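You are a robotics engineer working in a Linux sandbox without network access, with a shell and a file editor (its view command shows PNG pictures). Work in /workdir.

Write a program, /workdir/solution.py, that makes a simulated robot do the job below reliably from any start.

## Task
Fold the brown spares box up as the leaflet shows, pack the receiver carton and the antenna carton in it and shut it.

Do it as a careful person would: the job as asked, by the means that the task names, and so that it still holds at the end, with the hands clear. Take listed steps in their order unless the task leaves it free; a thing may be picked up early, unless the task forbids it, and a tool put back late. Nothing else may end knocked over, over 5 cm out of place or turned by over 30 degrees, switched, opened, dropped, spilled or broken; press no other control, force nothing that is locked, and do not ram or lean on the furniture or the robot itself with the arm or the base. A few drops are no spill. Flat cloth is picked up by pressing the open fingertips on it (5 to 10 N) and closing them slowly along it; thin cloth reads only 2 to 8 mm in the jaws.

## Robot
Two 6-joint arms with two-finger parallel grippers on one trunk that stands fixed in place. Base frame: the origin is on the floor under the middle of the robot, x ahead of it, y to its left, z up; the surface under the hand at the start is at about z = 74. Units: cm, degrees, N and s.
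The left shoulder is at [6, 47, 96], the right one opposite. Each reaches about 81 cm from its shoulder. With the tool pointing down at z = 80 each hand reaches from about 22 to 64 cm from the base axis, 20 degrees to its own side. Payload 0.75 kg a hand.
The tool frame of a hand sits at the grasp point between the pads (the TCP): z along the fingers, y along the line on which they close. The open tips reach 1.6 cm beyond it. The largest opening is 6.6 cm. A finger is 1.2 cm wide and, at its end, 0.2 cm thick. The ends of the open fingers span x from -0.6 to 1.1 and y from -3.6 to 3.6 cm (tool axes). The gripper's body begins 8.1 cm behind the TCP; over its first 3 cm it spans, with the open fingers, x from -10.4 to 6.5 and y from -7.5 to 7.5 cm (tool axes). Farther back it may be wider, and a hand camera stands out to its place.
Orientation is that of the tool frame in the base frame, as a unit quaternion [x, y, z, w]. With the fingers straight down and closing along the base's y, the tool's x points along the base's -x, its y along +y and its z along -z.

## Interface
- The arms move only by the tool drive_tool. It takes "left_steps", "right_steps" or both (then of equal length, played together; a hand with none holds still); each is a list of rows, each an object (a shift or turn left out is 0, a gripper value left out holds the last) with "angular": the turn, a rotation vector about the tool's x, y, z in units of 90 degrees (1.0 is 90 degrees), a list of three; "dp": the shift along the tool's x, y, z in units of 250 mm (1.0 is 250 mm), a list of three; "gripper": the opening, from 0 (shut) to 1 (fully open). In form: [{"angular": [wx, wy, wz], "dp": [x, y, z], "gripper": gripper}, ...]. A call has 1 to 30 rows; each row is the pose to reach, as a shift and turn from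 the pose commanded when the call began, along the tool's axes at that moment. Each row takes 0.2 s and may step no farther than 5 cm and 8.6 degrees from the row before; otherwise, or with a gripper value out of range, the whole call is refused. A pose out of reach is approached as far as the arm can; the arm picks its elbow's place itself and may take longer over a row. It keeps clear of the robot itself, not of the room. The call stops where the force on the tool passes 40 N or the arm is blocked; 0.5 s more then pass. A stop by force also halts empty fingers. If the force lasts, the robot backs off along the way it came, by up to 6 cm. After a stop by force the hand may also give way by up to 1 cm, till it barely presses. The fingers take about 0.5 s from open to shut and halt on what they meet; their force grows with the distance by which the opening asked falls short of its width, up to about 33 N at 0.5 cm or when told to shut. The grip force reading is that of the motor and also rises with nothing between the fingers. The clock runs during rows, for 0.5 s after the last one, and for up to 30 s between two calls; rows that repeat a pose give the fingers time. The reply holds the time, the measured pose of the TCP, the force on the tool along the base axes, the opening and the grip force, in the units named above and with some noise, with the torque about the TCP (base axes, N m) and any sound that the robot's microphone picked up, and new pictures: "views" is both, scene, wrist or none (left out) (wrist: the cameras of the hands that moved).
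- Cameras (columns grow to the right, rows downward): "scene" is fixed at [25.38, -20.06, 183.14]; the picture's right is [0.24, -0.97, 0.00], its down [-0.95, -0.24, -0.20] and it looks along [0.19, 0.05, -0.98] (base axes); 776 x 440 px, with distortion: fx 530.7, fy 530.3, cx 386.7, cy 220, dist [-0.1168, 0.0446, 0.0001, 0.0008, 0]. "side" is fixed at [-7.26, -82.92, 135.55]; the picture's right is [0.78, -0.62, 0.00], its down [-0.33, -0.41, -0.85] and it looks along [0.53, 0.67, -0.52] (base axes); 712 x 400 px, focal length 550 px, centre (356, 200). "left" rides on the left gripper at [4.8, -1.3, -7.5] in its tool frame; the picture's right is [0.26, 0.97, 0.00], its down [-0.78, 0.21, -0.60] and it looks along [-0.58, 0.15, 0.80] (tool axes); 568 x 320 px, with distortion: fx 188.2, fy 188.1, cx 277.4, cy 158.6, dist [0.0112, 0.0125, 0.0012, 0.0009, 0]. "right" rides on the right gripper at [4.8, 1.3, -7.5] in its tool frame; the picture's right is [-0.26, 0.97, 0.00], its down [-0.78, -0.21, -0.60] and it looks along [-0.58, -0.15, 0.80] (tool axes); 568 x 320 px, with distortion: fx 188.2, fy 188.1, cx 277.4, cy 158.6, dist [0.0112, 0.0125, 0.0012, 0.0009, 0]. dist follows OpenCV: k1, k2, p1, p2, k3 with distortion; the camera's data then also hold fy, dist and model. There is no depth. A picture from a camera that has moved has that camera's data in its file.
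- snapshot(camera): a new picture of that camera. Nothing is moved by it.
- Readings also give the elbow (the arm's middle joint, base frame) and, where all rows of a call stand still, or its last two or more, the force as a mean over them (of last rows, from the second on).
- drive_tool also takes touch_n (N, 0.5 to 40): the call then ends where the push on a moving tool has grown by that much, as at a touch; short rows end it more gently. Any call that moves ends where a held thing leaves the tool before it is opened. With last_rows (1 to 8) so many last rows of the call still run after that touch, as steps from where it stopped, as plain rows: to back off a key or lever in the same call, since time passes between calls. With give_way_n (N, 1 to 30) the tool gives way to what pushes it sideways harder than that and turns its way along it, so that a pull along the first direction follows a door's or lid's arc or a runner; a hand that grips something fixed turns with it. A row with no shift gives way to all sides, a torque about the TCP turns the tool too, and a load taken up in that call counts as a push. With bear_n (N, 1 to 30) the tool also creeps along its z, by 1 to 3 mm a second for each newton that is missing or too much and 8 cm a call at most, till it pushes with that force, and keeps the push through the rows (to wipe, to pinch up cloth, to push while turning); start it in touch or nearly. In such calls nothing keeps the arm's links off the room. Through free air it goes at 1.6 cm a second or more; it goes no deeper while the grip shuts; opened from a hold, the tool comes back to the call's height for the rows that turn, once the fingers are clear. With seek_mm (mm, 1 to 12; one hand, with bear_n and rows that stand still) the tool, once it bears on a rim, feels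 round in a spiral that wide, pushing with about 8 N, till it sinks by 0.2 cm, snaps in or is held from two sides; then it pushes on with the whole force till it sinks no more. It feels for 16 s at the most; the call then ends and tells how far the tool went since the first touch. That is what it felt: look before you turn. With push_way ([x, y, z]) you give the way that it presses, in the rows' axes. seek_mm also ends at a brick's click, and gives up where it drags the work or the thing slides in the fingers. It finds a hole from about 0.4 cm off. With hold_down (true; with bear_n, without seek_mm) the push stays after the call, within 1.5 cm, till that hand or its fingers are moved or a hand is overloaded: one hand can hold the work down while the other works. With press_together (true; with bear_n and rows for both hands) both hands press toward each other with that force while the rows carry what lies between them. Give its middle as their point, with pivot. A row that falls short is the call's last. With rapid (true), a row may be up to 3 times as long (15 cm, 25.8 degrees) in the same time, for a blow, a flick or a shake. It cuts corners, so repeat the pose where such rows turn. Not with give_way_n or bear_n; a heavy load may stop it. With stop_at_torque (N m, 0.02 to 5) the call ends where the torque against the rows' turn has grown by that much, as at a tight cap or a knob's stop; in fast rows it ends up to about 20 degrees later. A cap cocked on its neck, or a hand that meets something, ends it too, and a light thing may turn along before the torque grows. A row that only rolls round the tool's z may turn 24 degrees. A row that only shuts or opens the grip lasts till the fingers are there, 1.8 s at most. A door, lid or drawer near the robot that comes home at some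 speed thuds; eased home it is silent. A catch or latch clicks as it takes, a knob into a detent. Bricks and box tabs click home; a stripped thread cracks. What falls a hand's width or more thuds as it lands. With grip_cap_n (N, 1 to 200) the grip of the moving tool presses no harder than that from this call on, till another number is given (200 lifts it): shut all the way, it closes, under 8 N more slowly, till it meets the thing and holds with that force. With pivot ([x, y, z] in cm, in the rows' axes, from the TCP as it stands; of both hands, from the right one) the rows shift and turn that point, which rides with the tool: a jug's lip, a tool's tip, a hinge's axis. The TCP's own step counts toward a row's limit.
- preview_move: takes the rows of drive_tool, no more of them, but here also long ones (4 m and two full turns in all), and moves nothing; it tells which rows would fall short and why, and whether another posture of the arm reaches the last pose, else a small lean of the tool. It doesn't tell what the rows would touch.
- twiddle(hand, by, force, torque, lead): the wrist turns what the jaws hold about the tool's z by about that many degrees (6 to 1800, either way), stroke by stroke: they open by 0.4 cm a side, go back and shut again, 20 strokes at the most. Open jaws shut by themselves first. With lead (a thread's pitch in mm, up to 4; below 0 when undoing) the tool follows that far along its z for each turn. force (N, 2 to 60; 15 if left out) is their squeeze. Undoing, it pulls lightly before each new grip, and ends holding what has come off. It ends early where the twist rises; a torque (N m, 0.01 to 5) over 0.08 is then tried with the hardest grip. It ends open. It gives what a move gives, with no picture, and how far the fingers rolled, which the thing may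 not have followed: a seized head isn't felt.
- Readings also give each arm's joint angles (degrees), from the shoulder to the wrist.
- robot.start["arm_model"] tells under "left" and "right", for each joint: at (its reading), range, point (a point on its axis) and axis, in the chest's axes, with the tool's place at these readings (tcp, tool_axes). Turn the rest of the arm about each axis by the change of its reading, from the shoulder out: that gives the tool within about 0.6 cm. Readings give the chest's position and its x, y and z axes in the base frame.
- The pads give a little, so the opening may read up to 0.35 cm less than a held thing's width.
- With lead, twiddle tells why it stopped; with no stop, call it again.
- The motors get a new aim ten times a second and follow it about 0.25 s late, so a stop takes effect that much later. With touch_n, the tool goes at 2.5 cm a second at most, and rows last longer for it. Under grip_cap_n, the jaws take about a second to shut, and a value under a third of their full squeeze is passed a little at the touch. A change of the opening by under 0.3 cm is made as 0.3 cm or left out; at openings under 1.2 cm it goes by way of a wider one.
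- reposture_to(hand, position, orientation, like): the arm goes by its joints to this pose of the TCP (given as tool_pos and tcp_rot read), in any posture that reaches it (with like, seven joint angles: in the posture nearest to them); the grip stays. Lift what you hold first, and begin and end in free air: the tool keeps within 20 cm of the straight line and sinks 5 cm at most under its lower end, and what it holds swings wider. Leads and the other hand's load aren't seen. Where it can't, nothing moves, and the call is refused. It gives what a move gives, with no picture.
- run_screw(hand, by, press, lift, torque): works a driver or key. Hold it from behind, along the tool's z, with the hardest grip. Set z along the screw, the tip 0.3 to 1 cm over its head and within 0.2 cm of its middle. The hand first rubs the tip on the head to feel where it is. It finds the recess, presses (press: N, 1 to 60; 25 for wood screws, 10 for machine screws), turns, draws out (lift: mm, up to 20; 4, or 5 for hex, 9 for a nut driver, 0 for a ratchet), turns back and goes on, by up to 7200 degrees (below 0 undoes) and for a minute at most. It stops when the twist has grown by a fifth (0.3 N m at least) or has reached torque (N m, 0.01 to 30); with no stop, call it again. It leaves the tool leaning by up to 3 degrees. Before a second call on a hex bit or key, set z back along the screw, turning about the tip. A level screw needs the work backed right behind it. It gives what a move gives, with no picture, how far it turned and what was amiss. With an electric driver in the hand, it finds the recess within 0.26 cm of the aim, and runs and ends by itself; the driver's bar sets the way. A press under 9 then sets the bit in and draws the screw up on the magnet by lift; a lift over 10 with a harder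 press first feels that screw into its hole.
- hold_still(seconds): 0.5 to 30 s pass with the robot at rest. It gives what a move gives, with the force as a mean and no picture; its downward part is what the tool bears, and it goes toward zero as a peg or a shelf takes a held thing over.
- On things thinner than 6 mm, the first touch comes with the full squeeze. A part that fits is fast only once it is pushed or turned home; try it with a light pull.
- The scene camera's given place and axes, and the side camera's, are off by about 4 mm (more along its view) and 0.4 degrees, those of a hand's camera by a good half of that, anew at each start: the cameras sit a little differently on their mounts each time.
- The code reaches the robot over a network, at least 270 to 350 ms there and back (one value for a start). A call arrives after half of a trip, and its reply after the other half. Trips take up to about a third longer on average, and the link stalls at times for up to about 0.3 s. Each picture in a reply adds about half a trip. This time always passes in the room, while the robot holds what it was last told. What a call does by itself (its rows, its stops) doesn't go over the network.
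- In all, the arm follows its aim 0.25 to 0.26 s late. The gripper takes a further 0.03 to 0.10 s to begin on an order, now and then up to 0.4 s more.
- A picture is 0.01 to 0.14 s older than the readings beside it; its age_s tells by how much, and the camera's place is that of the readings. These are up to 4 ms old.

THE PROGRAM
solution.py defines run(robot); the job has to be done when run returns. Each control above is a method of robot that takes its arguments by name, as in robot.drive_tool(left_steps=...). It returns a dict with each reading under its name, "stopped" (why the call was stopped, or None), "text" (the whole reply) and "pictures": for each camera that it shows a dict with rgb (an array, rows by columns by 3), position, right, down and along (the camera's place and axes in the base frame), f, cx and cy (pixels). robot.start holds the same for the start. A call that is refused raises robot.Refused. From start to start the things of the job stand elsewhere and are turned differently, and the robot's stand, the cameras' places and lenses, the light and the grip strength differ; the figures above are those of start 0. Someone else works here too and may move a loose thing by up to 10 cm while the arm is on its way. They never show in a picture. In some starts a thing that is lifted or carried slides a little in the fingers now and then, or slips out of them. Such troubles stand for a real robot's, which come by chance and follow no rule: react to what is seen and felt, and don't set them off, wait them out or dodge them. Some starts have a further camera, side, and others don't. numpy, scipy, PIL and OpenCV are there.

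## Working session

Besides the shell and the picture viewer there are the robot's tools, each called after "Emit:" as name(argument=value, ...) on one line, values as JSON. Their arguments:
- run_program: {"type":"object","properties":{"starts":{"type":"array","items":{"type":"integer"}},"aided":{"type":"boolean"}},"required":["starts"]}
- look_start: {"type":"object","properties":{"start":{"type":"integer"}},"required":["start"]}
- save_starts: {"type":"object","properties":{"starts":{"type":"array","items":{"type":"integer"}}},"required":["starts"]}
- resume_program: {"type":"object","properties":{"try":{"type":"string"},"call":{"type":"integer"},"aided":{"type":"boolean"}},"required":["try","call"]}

Start 0 reads:
clock: 0.0
left_tool_pos: [27.69, 8.49, 105.57]
left_tcp_rot: [0.001, 1.0, 0.01, -0.006]
left_wrist_force: [0.1, 0.6, 0.1]
left_ft_torque: [-0.03, -0.02, -0.01]
left_grip_width: 6.6
left_grasp_force: 0.0
left_joint angles: [60.5, 17.7, 0.0, 67.0, 0.1, 96.6, 60.4]
left_elbow: [13.29, 34.11, 122.8]
right_tool_pos: [35.21, -22.44, 100.69]
right_tcp_rot: [-0.002, 1.0, -0.006, -0.008]
right_wrist_force: [-0.8, 0.5, -0.1]
right_ft_torque: [-0.01, 0.01, -0.01]
right_grip_width: 6.6
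right_grasp_force: 0.2
right_joint angles: [40.0, 5.7, 0.0, 93.1, 0.1, 82.4, 39.7]
right_elbow: [12.78, -41.3, 125.32]
chest position: [-0.01, 0.01, 96.01]
chest axes: [[1.0, 0.0004, 0.0], [-0.0004, 1.0, 0.0], [0.0, 0.0, 1.0]]
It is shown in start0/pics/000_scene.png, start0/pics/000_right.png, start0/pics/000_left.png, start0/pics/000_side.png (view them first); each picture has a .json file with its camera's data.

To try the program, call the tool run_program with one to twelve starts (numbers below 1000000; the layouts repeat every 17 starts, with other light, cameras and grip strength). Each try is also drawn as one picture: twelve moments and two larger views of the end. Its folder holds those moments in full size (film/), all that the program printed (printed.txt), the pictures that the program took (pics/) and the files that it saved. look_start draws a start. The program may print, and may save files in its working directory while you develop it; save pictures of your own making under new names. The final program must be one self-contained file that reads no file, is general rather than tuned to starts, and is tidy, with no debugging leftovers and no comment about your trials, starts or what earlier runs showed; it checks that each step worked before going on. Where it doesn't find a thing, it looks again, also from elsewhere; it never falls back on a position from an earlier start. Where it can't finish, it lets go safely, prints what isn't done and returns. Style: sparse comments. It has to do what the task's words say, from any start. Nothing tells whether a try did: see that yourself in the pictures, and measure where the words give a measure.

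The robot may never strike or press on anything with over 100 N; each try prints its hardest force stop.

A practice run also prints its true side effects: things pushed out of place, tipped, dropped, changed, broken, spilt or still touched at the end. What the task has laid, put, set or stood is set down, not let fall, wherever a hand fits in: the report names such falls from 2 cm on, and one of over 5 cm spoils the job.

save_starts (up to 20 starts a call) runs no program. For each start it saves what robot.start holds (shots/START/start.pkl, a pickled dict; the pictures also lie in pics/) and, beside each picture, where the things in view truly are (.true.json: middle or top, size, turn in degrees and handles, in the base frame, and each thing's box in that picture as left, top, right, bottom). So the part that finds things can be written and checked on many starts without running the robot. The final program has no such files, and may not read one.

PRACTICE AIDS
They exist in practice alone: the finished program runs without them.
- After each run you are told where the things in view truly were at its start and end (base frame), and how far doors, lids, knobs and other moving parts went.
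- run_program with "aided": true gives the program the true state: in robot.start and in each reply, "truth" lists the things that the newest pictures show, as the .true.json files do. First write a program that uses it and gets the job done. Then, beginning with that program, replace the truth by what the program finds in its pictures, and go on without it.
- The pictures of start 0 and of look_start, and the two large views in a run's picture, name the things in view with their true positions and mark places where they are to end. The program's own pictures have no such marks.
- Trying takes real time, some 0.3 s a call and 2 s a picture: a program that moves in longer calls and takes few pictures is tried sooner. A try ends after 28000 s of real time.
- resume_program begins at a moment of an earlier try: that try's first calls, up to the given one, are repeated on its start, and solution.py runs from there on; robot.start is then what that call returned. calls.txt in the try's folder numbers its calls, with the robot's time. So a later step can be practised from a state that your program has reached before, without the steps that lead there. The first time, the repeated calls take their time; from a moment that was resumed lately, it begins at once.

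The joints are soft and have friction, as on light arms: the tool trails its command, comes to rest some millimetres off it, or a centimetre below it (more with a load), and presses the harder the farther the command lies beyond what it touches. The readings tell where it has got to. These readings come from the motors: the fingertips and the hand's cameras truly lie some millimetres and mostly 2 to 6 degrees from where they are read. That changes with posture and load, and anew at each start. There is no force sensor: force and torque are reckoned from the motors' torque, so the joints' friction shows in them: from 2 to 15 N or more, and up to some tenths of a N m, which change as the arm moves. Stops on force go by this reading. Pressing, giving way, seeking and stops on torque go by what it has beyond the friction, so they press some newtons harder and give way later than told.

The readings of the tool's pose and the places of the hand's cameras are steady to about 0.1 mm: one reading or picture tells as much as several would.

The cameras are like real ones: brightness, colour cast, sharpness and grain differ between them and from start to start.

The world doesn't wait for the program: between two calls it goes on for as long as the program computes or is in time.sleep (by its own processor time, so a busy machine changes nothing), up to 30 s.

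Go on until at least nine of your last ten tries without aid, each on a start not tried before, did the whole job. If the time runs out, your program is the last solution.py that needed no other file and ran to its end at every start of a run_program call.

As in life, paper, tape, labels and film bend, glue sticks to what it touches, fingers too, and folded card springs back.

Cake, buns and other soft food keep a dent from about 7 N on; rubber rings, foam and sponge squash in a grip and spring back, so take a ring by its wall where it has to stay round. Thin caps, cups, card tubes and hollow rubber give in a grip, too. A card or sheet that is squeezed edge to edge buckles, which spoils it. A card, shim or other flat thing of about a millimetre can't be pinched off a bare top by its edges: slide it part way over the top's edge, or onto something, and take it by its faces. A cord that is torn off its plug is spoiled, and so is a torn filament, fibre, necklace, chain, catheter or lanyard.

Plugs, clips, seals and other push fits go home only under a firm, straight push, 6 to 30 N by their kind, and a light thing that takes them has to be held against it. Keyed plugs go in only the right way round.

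```bash
cd /workdir; ls -laR . | head -60; nproc; free -g; python3 -c "import cv2, scipy, numpy; print(cv2.__version__, scipy.__version__, numpy.__version__)"; python3 --version
```

```text
.:
total 16
drwxr-xr-x  4 agent agent 4096 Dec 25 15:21 .
drwxr-xr-x 22 root  root  4096 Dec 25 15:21 ..
drwxr-xr-x  2 agent agent 4096 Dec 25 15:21 pics
drwxr-xr-x  3 agent agent 4096 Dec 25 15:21 start0

./pics:
total 8
drwxr-xr-x 2 agent agent 4096 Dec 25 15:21 .
drwxr-xr-x 4 agent agent 4096 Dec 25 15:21 ..

./start0:
total 12
drwxr-xr-x 3 agent agent 4096 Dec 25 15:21 .
drwxr-xr-x 4 agent agent 4096 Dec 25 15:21 ..
drwxr-xr-x 2 agent agent 4096 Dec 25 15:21 pics

./start0/pics:
total 1552
drwxr-xr-x 2 agent agent   4096 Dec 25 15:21 .
drwxr-xr-x 3 agent agent   4096 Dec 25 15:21 ..
-rw-r--r-- 1 agent agent    268 Jan  1  1970 000_left.json
-rw-r--r-- 1 agent agent 241846 Jan  1  1970 000_left.png
-rw-r--r-- 1 agent agent    276 Jan  1  1970 000_right.json
-rw-r--r-- 1 agent agent 309442 Jan  1  1970 000_right.png
-rw-r--r-- 1 agent agent    271 Jan  1  1970 000_scene.json
-rw-r--r-- 1 agent agent 542439 Jan  1  1970 000_scene.png
-rw-r--r-- 1 agent agent    196 Jan  1  1970 000_side.json
-rw-r--r-- 1 agent agent 462750 Jan  1  1970 000_side.png
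2
               total        used        free      shared  buff/cache   available
Mem:               3           0           3           0           0           3
Swap:              0           0           0
4.12.0 1.16.1 2.3.5
Python 3.13.15
```

View /workdir/start0/pics/000_scene.png

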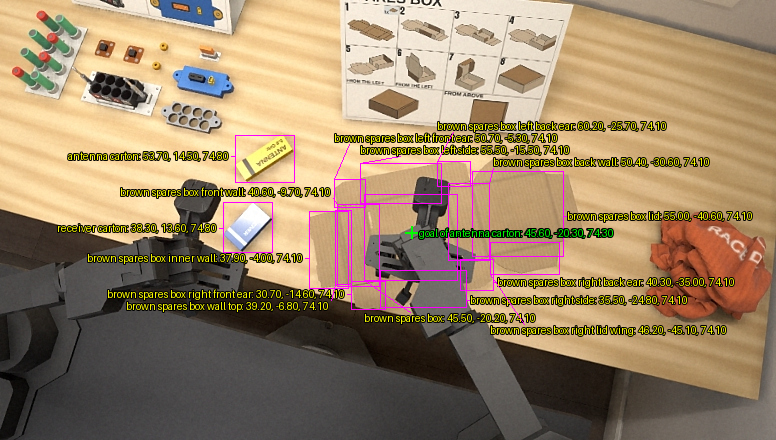

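View /workdir/start0/pics/000_side.png

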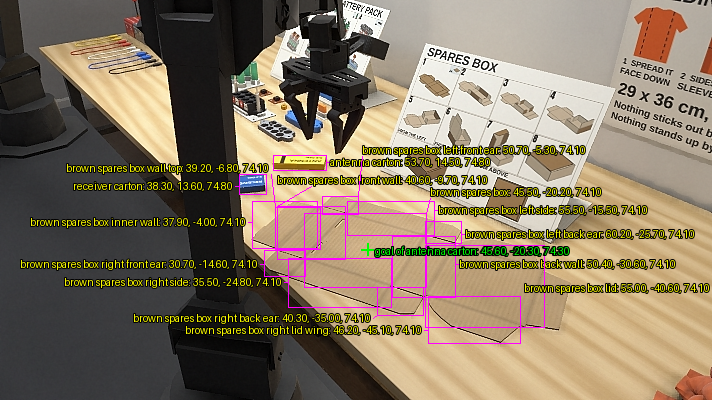

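View /workdir/start0/pics/000_left.png

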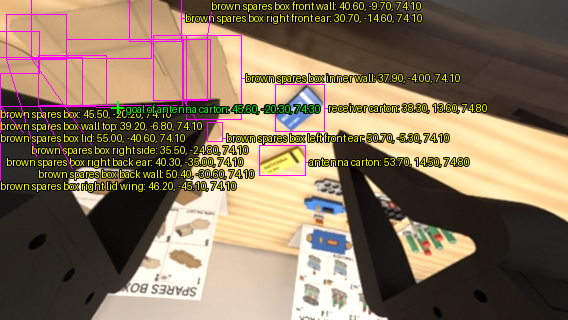

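View /workdir/start0/pics/000_right.png

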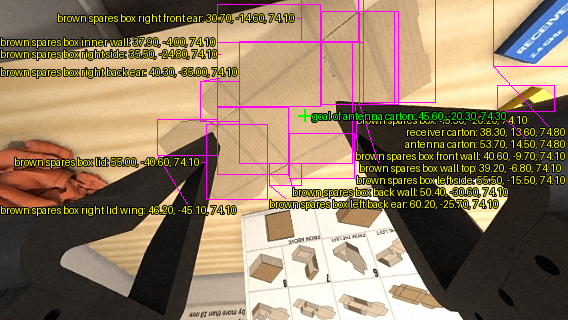

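Emit:
save_starts(starts=[0,1,2,3,4,5,6,7,8,9,10,11,12,13,14,15,16])

```text
shots/0: start.pkl, pics/000_scene.true.json, pics/000_right.true.json, pics/000_left.true.json, pics/000_side.true.json
shots/1: start.pkl, pics/000_scene.true.json, pics/000_right.true.json, pics/000_left.true.json, pics/000_side.true.json
shots/2: start.pkl, pics/000_scene.true.json, pics/000_right.true.json, pics/000_left.true.json, pics/000_side.true.json
shots/3: start.pkl, pics/000_scene.true.json, pics/000_right.true.json, pics/000_left.true.json, pics/000_side.true.json
shots/4: start.pkl, pics/000_scene.true.json, pics/000_right.true.json, pics/000_left.true.json, pics/000_side.true.json
shots/5: start.pkl, pics/000_scene.true.json, pics/000_right.true.json, pics/000_left.true.json, pics/000_side.true.json
shots/6: start.pkl, pics/000_scene.true.json, pics/000_right.true.json, pics/000_left.true.json, pics/000_side.true.json
shots/7: start.pkl, pics/000_scene.true.json, pics/000_right.true.json, pics/000_left.true.json, pics/000_side.true.json
shots/8: start.pkl, pics/000_scene.true.json, pics/000_right.true.json, pics/000_left.true.json, pics/000_side.true.json
shots/9: start.pkl, pics/000_scene.true.json, pics/000_right.true.json, pics/000_left.true.json, pics/000_side.true.json
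shots/10: start.pkl, pics/000_scene.true.json, pics/000_right.true.json, pics/000_left.true.json, pics/000_side.true.json
shots/11: start.pkl, pics/000_scene.true.json, pics/000_right.true.json, pics/000_left.true.json, pics/000_side.true.json
shots/12: start.pkl, pics/000_scene.true.json, pics/000_right.true.json, pics/000_left.true.json, pics/000_side.true.json
shots/13: start.pkl, pics/000_scene.true.json, pics/000_right.true.json, pics/000_left.true.json, pics/000_side.true.json
shots/14: start.pkl, pics/000_scene.true.json, pics/000_right.true.json, pics/000_left.true.json, pics/000_side.true.json
shots/15: start.pkl, pics/000_scene.true.json, pics/000_right.true.json, pics/000_left.true.json, pics/000_side.true.json
shots/16: start.pkl, pics/000_scene.true.json, pics/000_right.true.json, pics/000_left.true.json, pics/000_side.true.json
```

```bash
cd /workdir; cat start0/pics/*.json
```

```text
{"position": [23.0, 7.11, 113.06], "right": [-0.2536, 0.9671, 0.0207], "down": [0.7829, 0.1927, 0.5915], "along": [0.568, 0.1663, -0.806], "f": 188.2, "cx": 277.4, "cy": 158.6, "fy": 188.1, "dist": [0.0112, 0.0125, 0.0012, 0.0009, 0], "model": "radial", "age_s": 0.03}{"position": [30.53, -21.04, 108.27], "right": [0.2512, 0.9678, -0.0161], "down": [0.7858, -0.1942, 0.5873], "along": [0.5653, -0.1602, -0.8092], "f": 188.2, "cx": 277.4, "cy": 158.6, "fy": 188.1, "dist": [0.0112, 0.0125, 0.0012, 0.0009, 0], "model": "radial", "age_s": 0.054}{"position": [25.38, -20.06, 183.14], "right": [0.2448, -0.9696, 0.0], "down": [-0.9502, -0.2399, -0.199], "along": [0.193, 0.0487, -0.98], "f": 530.7, "cx": 386.7, "cy": 220.0, "fy": 530.3, "dist": [-0.1168, 0.0446, 0.0001, 0.0008, 0], "model": "radial", "age_s": 0.055}{"position": [-7.26, -82.92, 135.55], "right": [0.7807, -0.6249, 0.0],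 "down": [-0.3272, -0.4087, -0.852], "along": [0.5324, 0.6651, -0.5236], "f": 549.5, "cx": 356.0, "cy": 200.0, "age_s": 0.081}
```

```bash
cd /workdir; ls shots/0 shots/0/pics; cat shots/0/pics/000_scene.true.json; echo; python3 -c "
import pickle
s=pickle.load(open('shots/0/start.pkl','rb'))
for k,v in s.items():
    if k=='pictures':
        for c,p in v.items(): print(c,{a:(b.shape if a=='rgb' else b) for a,b in p.items()})
    else: print(k,':',v)
"
```

```text
shots/0:
pics
start.pkl

shots/0/pics:
000_left.json
000_left.png
000_left.true.json
000_right.json
000_right.png
000_right.true.json
000_scene.json
000_scene.png
000_scene.true.json
000_side.json
000_side.png
000_side.true.json
{"time_s": 0.0, "things": [{"name": "brown spares box", "centre": [45.5, -20.2, 74.1], "size": [16.3, 17.3, 0.3], "yaw": -155.0, "tilt": 0, "foot_top_z": [74.0, 74.3], "box": [364, 194, 457, 280]}, {"name": "receiver carton", "centre": [38.3, 13.6, 74.8], "size": [9.2, 5.2, 1.6], "yaw": 153.0, "tilt": 0, "foot_top_z": [74.0, 75.6], "box": [223, 202, 272, 252]}, {"name": "brown spares box inside", "top": [45.6, -20.3, 74.3], "size": [13.6, 13.6], "yaw": -155.0}, {"name": "antenna carton", "centre": [53.7, 14.5, 74.8], "size": [12.0, 4.2, 1.6], "yaw": 139.0, "tilt": 0, "foot_top_z": [74.0, 75.6], "box": [235, 135, 294, 182]}, {"name": "brown spares box right side", "centre": [35.5, -24.8, 74.1], "moves": "turns", "axis": [-0.42, 0.91, 0.0], "pivot": [38.1, -23.6, 74.1], "now": -0.0, "shut_open": [90.0, 0.0], "box": [380, 270, 466, 307]}, {"name": "brown spares box right front ear", "centre": [30.7, -14.6, 74.1], "handles": [[30.2, -12.4, 74.1]], "moves": "turns", "axis": [0.91, 0.42, 0.0], "pivot": [31.9, -17.3, 74.1], "now": -0.0, "shut_open": [90.0, 0.0], "box": [351, 281, 385, 309]},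 {"name": "brown spares box right back ear", "centre": [40.3, -35.0, 74.1], "handles": [[41.6, -36.9, 74.1]], "moves": "turns", "axis": [-0.91, -0.42, 0.0], "pivot": [39.0, -32.4, 74.1], "now": 0.0, "shut_open": [90.0, 0.0], "box": [460, 259, 493, 290]}, {"name": "brown spares box front wall", "centre": [40.6, -9.7, 74.1], "moves": "turns", "axis": [0.91, 0.42, 0.0], "pivot": [41.8, -12.3, 74.1], "now": -0.0, "shut_open": [90.0, 0.0], "box": [337, 204, 379, 286]}, {"name": "brown spares box wall top", "centre": [39.2, -6.8, 74.1], "moves": "turns", "axis": [0.91, 0.42, 0.0], "pivot": [39.4, -7.2, 74.1], "now": -0.0, "shut_open": [90.0, 0.0], "box": [335, 210, 351, 284]}, {"name": "brown spares box back wall", "centre": [50.4, -30.6, 74.1], "moves": "turns", "axis": [-0.91, -0.42, 0.0], "pivot": [49.2, -28.0, 74.1], "now": -0.0, "shut_open": [90.0, 0.0], "box": [448, 183, 489, 260]}, {"name": "brown spares box inner wall", "centre": [37.9, -4.0, 74.1], "handles": [[37.1, -2.2, 74.1]], "moves": "turns", "axis": [0.91, 0.42, 0.0], "pivot": [39.1, -6.5, 74.1], "now": -0.0, "shut_open": [90.0, 0.0], "box": [309, 211, 348, 288]}, {"name": "brown spares box left side", "centre": [55.5, -15.5, 74.1], "moves": "turns", "axis": [0.42, -0.91, 0.0], "pivot": [52.9, -16.7, 74.1], "now": -0.0, "shut_open": [90.0, 0.0], "box": [360, 163, 441, 203]}, {"name": "brown spares box left front ear", "centre": [50.7, -5.3, 74.1], "handles": [[48.7, -3.7, 74.1]], "moves": "turns", "axis": [0.91, 0.42, 0.0], "pivot": [52.0, -7.9, 74.1], "now": -0.0, "shut_open": [90.0, 0.0], "box": [334, 179, 365, 207]}, {"name": "brown spares box left back ear", "centre": [60.2, -25.7, 74.1], "handles": [[60.2, -28.2, 74.1]], "moves": "turns", "axis": [-0.91, -0.42, 0.0], "pivot": [59.0, -23.0, 74.1], "now": 0.0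, "shut_open": [90.0, 0.0], "box": [437, 161, 470, 186]}, {"name": "brown spares box right lid wing", "centre": [46.2, -45.1, 74.1], "handles": [[45.1, -47.1, 74.1]], "moves": "turns", "axis": [-0.42, 0.91, 0.0], "pivot": [48.1, -43.8, 74.1], "now": 0.0, "shut_open": [90.0, 0.0], "box": [490, 242, 559, 274]}, {"name": "brown spares box lid", "centre": [55.0, -40.6, 74.1], "moves": "turns", "axis": [-0.91, -0.42, 0.0], "pivot": [51.6, -33.2, 74.1], "now": 0.0, "shut_open": [90.0, 0.0], "box": [472, 171, 563, 256]}]}
stopped : None
text : clock: 0.0
left_tool_pos: [27.69, 8.49, 105.57]
left_tcp_rot: [0.001, 1.0, 0.01, -0.006]
left_wrist_force: [0.1, 0.6, 0.1]
left_ft_torque: [-0.03, -0.02, -0.01]
left_grip_width: 6.6
left_grasp_force: 0.0
left_joint angles: [60.5, 17.7, 0.0, 67.0, 0.1, 96.6, 60.4]
left_elbow: [13.29, 34.11, 122.8]
right_tool_pos: [35.21, -22.44, 100.69]
right_tcp_rot: [-0.002, 1.0, -0.006, -0.008]
right_wrist_force: [-0.8, 0.5, -0.1]
right_ft_torque: [-0.01, 0.01, -0.01]
right_grip_width: 6.6
right_grasp_force: 0.2
right_joint angles: [40.0, 5.7, 0.0, 93.1, 0.1, 82.4, 39.7]
right_elbow: [12.78, -41.3, 125.32]
chest position: [-0.01, 0.01, 96.01]
chest axes: [[1.0, 0.0004, 0.0], [-0.0004, 1.0, 0.0], [0.0, 0.0, 1.0]]
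clock : 0.0
left_tool_pos : [27.69, 8.49, 105.57]
left_tcp_rot : [0.001, 1.0, 0.01, -0.006]
left_wrist_force : [0.1, 0.6, 0.1]
left_ft_torque : [-0.03, -0.02, -0.01]
left_grip_width : 6.6
left_grasp_force : 0.0
left_joint angles : [60.5, 17.7, 0.0, 67.0, 0.1, 96.6, 60.4]
left_elbow : [13.29, 34.11, 122.8]
right_tool_pos : [35.21, -22.44, 100.69]
right_tcp_rot : [-0.002, 1.0, -0.006, -0.008]
right_wrist_force : [-0.8, 0.5, -0.1]
right_ft_torque : [-0.01, 0.01, -0.01]
right_grip_width : 6.6
right_grasp_force : 0.2
right_joint angles : [40.0, 5.7, 0.0, 93.1, 0.1, 82.4, 39.7]
right_elbow : [12.78, -41.3, 125.32]
chest position : [-0.01, 0.01, 96.01]
chest axes : [[1.0, 0.0004, 0.0], [-0.0004, 1.0, 0.0], [0.0, 0.0, 1.0]]
scene {'position': array([ 25.38, -20.06, 183.14]), 'right': array([ 0.2448, -0.9696,  0.    ]), 'down': array([-0.9502, -0.2399, -0.199 ]), 'along': array([ 0.193 ,  0.0487, -0.98  ]), 'f': 530.7, 'cx': 386.7, 'cy': 220.0, 'fy': 530.3, 'dist': array([-1.168e-01,  4.460e-02,  1.000e-04,  8.000e-04,  0.000e+00]), 'model': 'radial', 'age_s': 0.055, 'rgb': (440, 776, 3)}
right {'position': array([ 30.53, -21.04, 108.27]), 'right': array([ 0.2512,  0.9678, -0.0161]), 'down': array([ 0.7858, -0.1942,  0.5873]), 'along': array([ 0.5653, -0.1602, -0.8092]), 'f': 188.2, 'cx': 277.4, 'cy': 158.6, 'fy': 188.1, 'dist': array([0.0112, 0.0125, 0.0012, 0.0009, 0.    ]), 'model': 'radial', 'age_s': 0.054, 'rgb': (320, 568, 3)}
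left {'position': array([ 23.  ,   7.11, 113.06]), 'right': array([-0.2536,  0.9671,  0.0207]), 'down': array([0.7829, 0.1927, 0.5915]), 'along': array([ 0.568 ,  0.1663, -0.806 ]), 'f': 188.2, 'cx': 277.4, 'cy': 158.6, 'fy': 188.1, 'dist': array([0.0112, 0.0125, 0.0012, 0.0009, 0.    ]), 'model': 'radial', 'age_s': 0.03, 'rgb': (320, 568, 3)}
side {'position': array([ -7.26, -82.92, 135.55]), 'right': array([ 0.7807, -0.6249,  0.    ]), 'down': array([-0.3272, -0.4087, -0.852 ]), 'along': array([ 0.5324,  0.6651, -0.5236]), 'f': 549.5, 'cx': 356.0, 'cy': 200.0, 'age_s': 0.081, 'rgb': (400, 712, 3)}
arm_model : {'left': {'at': [60.54, 17.71, 0.0, 66.99, 0.09, 96.6, 60.36], 'range': [[-175.0, 175.0], [-104.0, 70.0], [0.0, 0.0], [2.0, 178.0], [-175.0, 175.0], [-105.0, 126.0], [-175.0, 175.0]], 'point': [[6.0, 47.0, -4.81], [6.0, 47.0, 0.0], [6.0, 47.0, 0.0], [13.28, 34.11, 26.77], [23.07, 16.77, 28.61], [27.97, 8.1, 29.54], [27.84, 8.3, 19.07]], 'axis': [[0.0, 0.0, -1.0], [0.8707, 0.4918, 0.0], [0.0, 0.0, 0.0], [0.8707, 0.4918, 0.0], [-0.4897, 0.867, -0.0924], [0.8708, 0.4917, -0.0015], [0.0125, -0.019, 0.9997]], 'slides': [False, False, False, False, False, False, False], 'tcp': [27.73, 8.48, 9.57], 'tool_axes': [[-0.9999, 0.0024, 0.0117], [0.0027, 0.9998, 0.019], [-0.0117, 0.019, -0.9998]]}, 'right': {'at': [40.02, 5.72, 0.0, 93.06, 0.07, 82.4, 39.72], 'range': [[-175.0, 175.0], [-104.0, 70.0], [0.0, 0.0], [2.0, 178.0], [-175.0, 175.0], [-105.0, 126.0], [-175.0, 175.0]], 'point': [[6.0, -47.0, -4.8], [6.0, -47.0, 0.0], [6.0, -47.0, 0.0], [12.83, -41.27, 29.26], [27.96, -28.56, 26.21], [35.53, -22.2, 24.68], [35.36, -22.33, 14.21]], 'axis': [[0.0, 0.0, 1.0], [-0.6431, 0.7658, 0.0], [0.0, 0.0, 0.0], [-0.6431, 0.7658, 0.0], [0.7569, 0.6355, -0.1525], [-0.6429, 0.7659, 0.0012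], [-0.0165, -0.0122, -0.9998]], 'slides': [False, False, False, False, False, False, False], 'tcp': [35.21, -22.45, 4.71], 'tool_axes': [[-0.9999, -0.0043, 0.0157], [-0.0045, 0.9999, -0.0122], [-0.0157, -0.0122, -0.9998]]}}
```

```bash
cd /workdir; python3 -c "
from PIL import Image
im=Image.open('shots/0/pics/000_scene.png'); im.resize((1552,880),Image.LANCZOS).save('a.png')
im=Image.open('shots/0/pics/000_side.png'); im.resize((1424,800),Image.LANCZOS).save('b.png')
ims=[Image.open(f'shots/{i}/pics/000_scene.png') for i in range(17)]
for k in range(3):
    M=Image.new('RGB',(776*2,440*3))
    for j in range(6):
        if k*6+j<17: M.paste(ims[k*6+j],((j%2)*776,(j//2)*440))
    M.save(f'm{k}.png')
"
```

```text
(no output)
```

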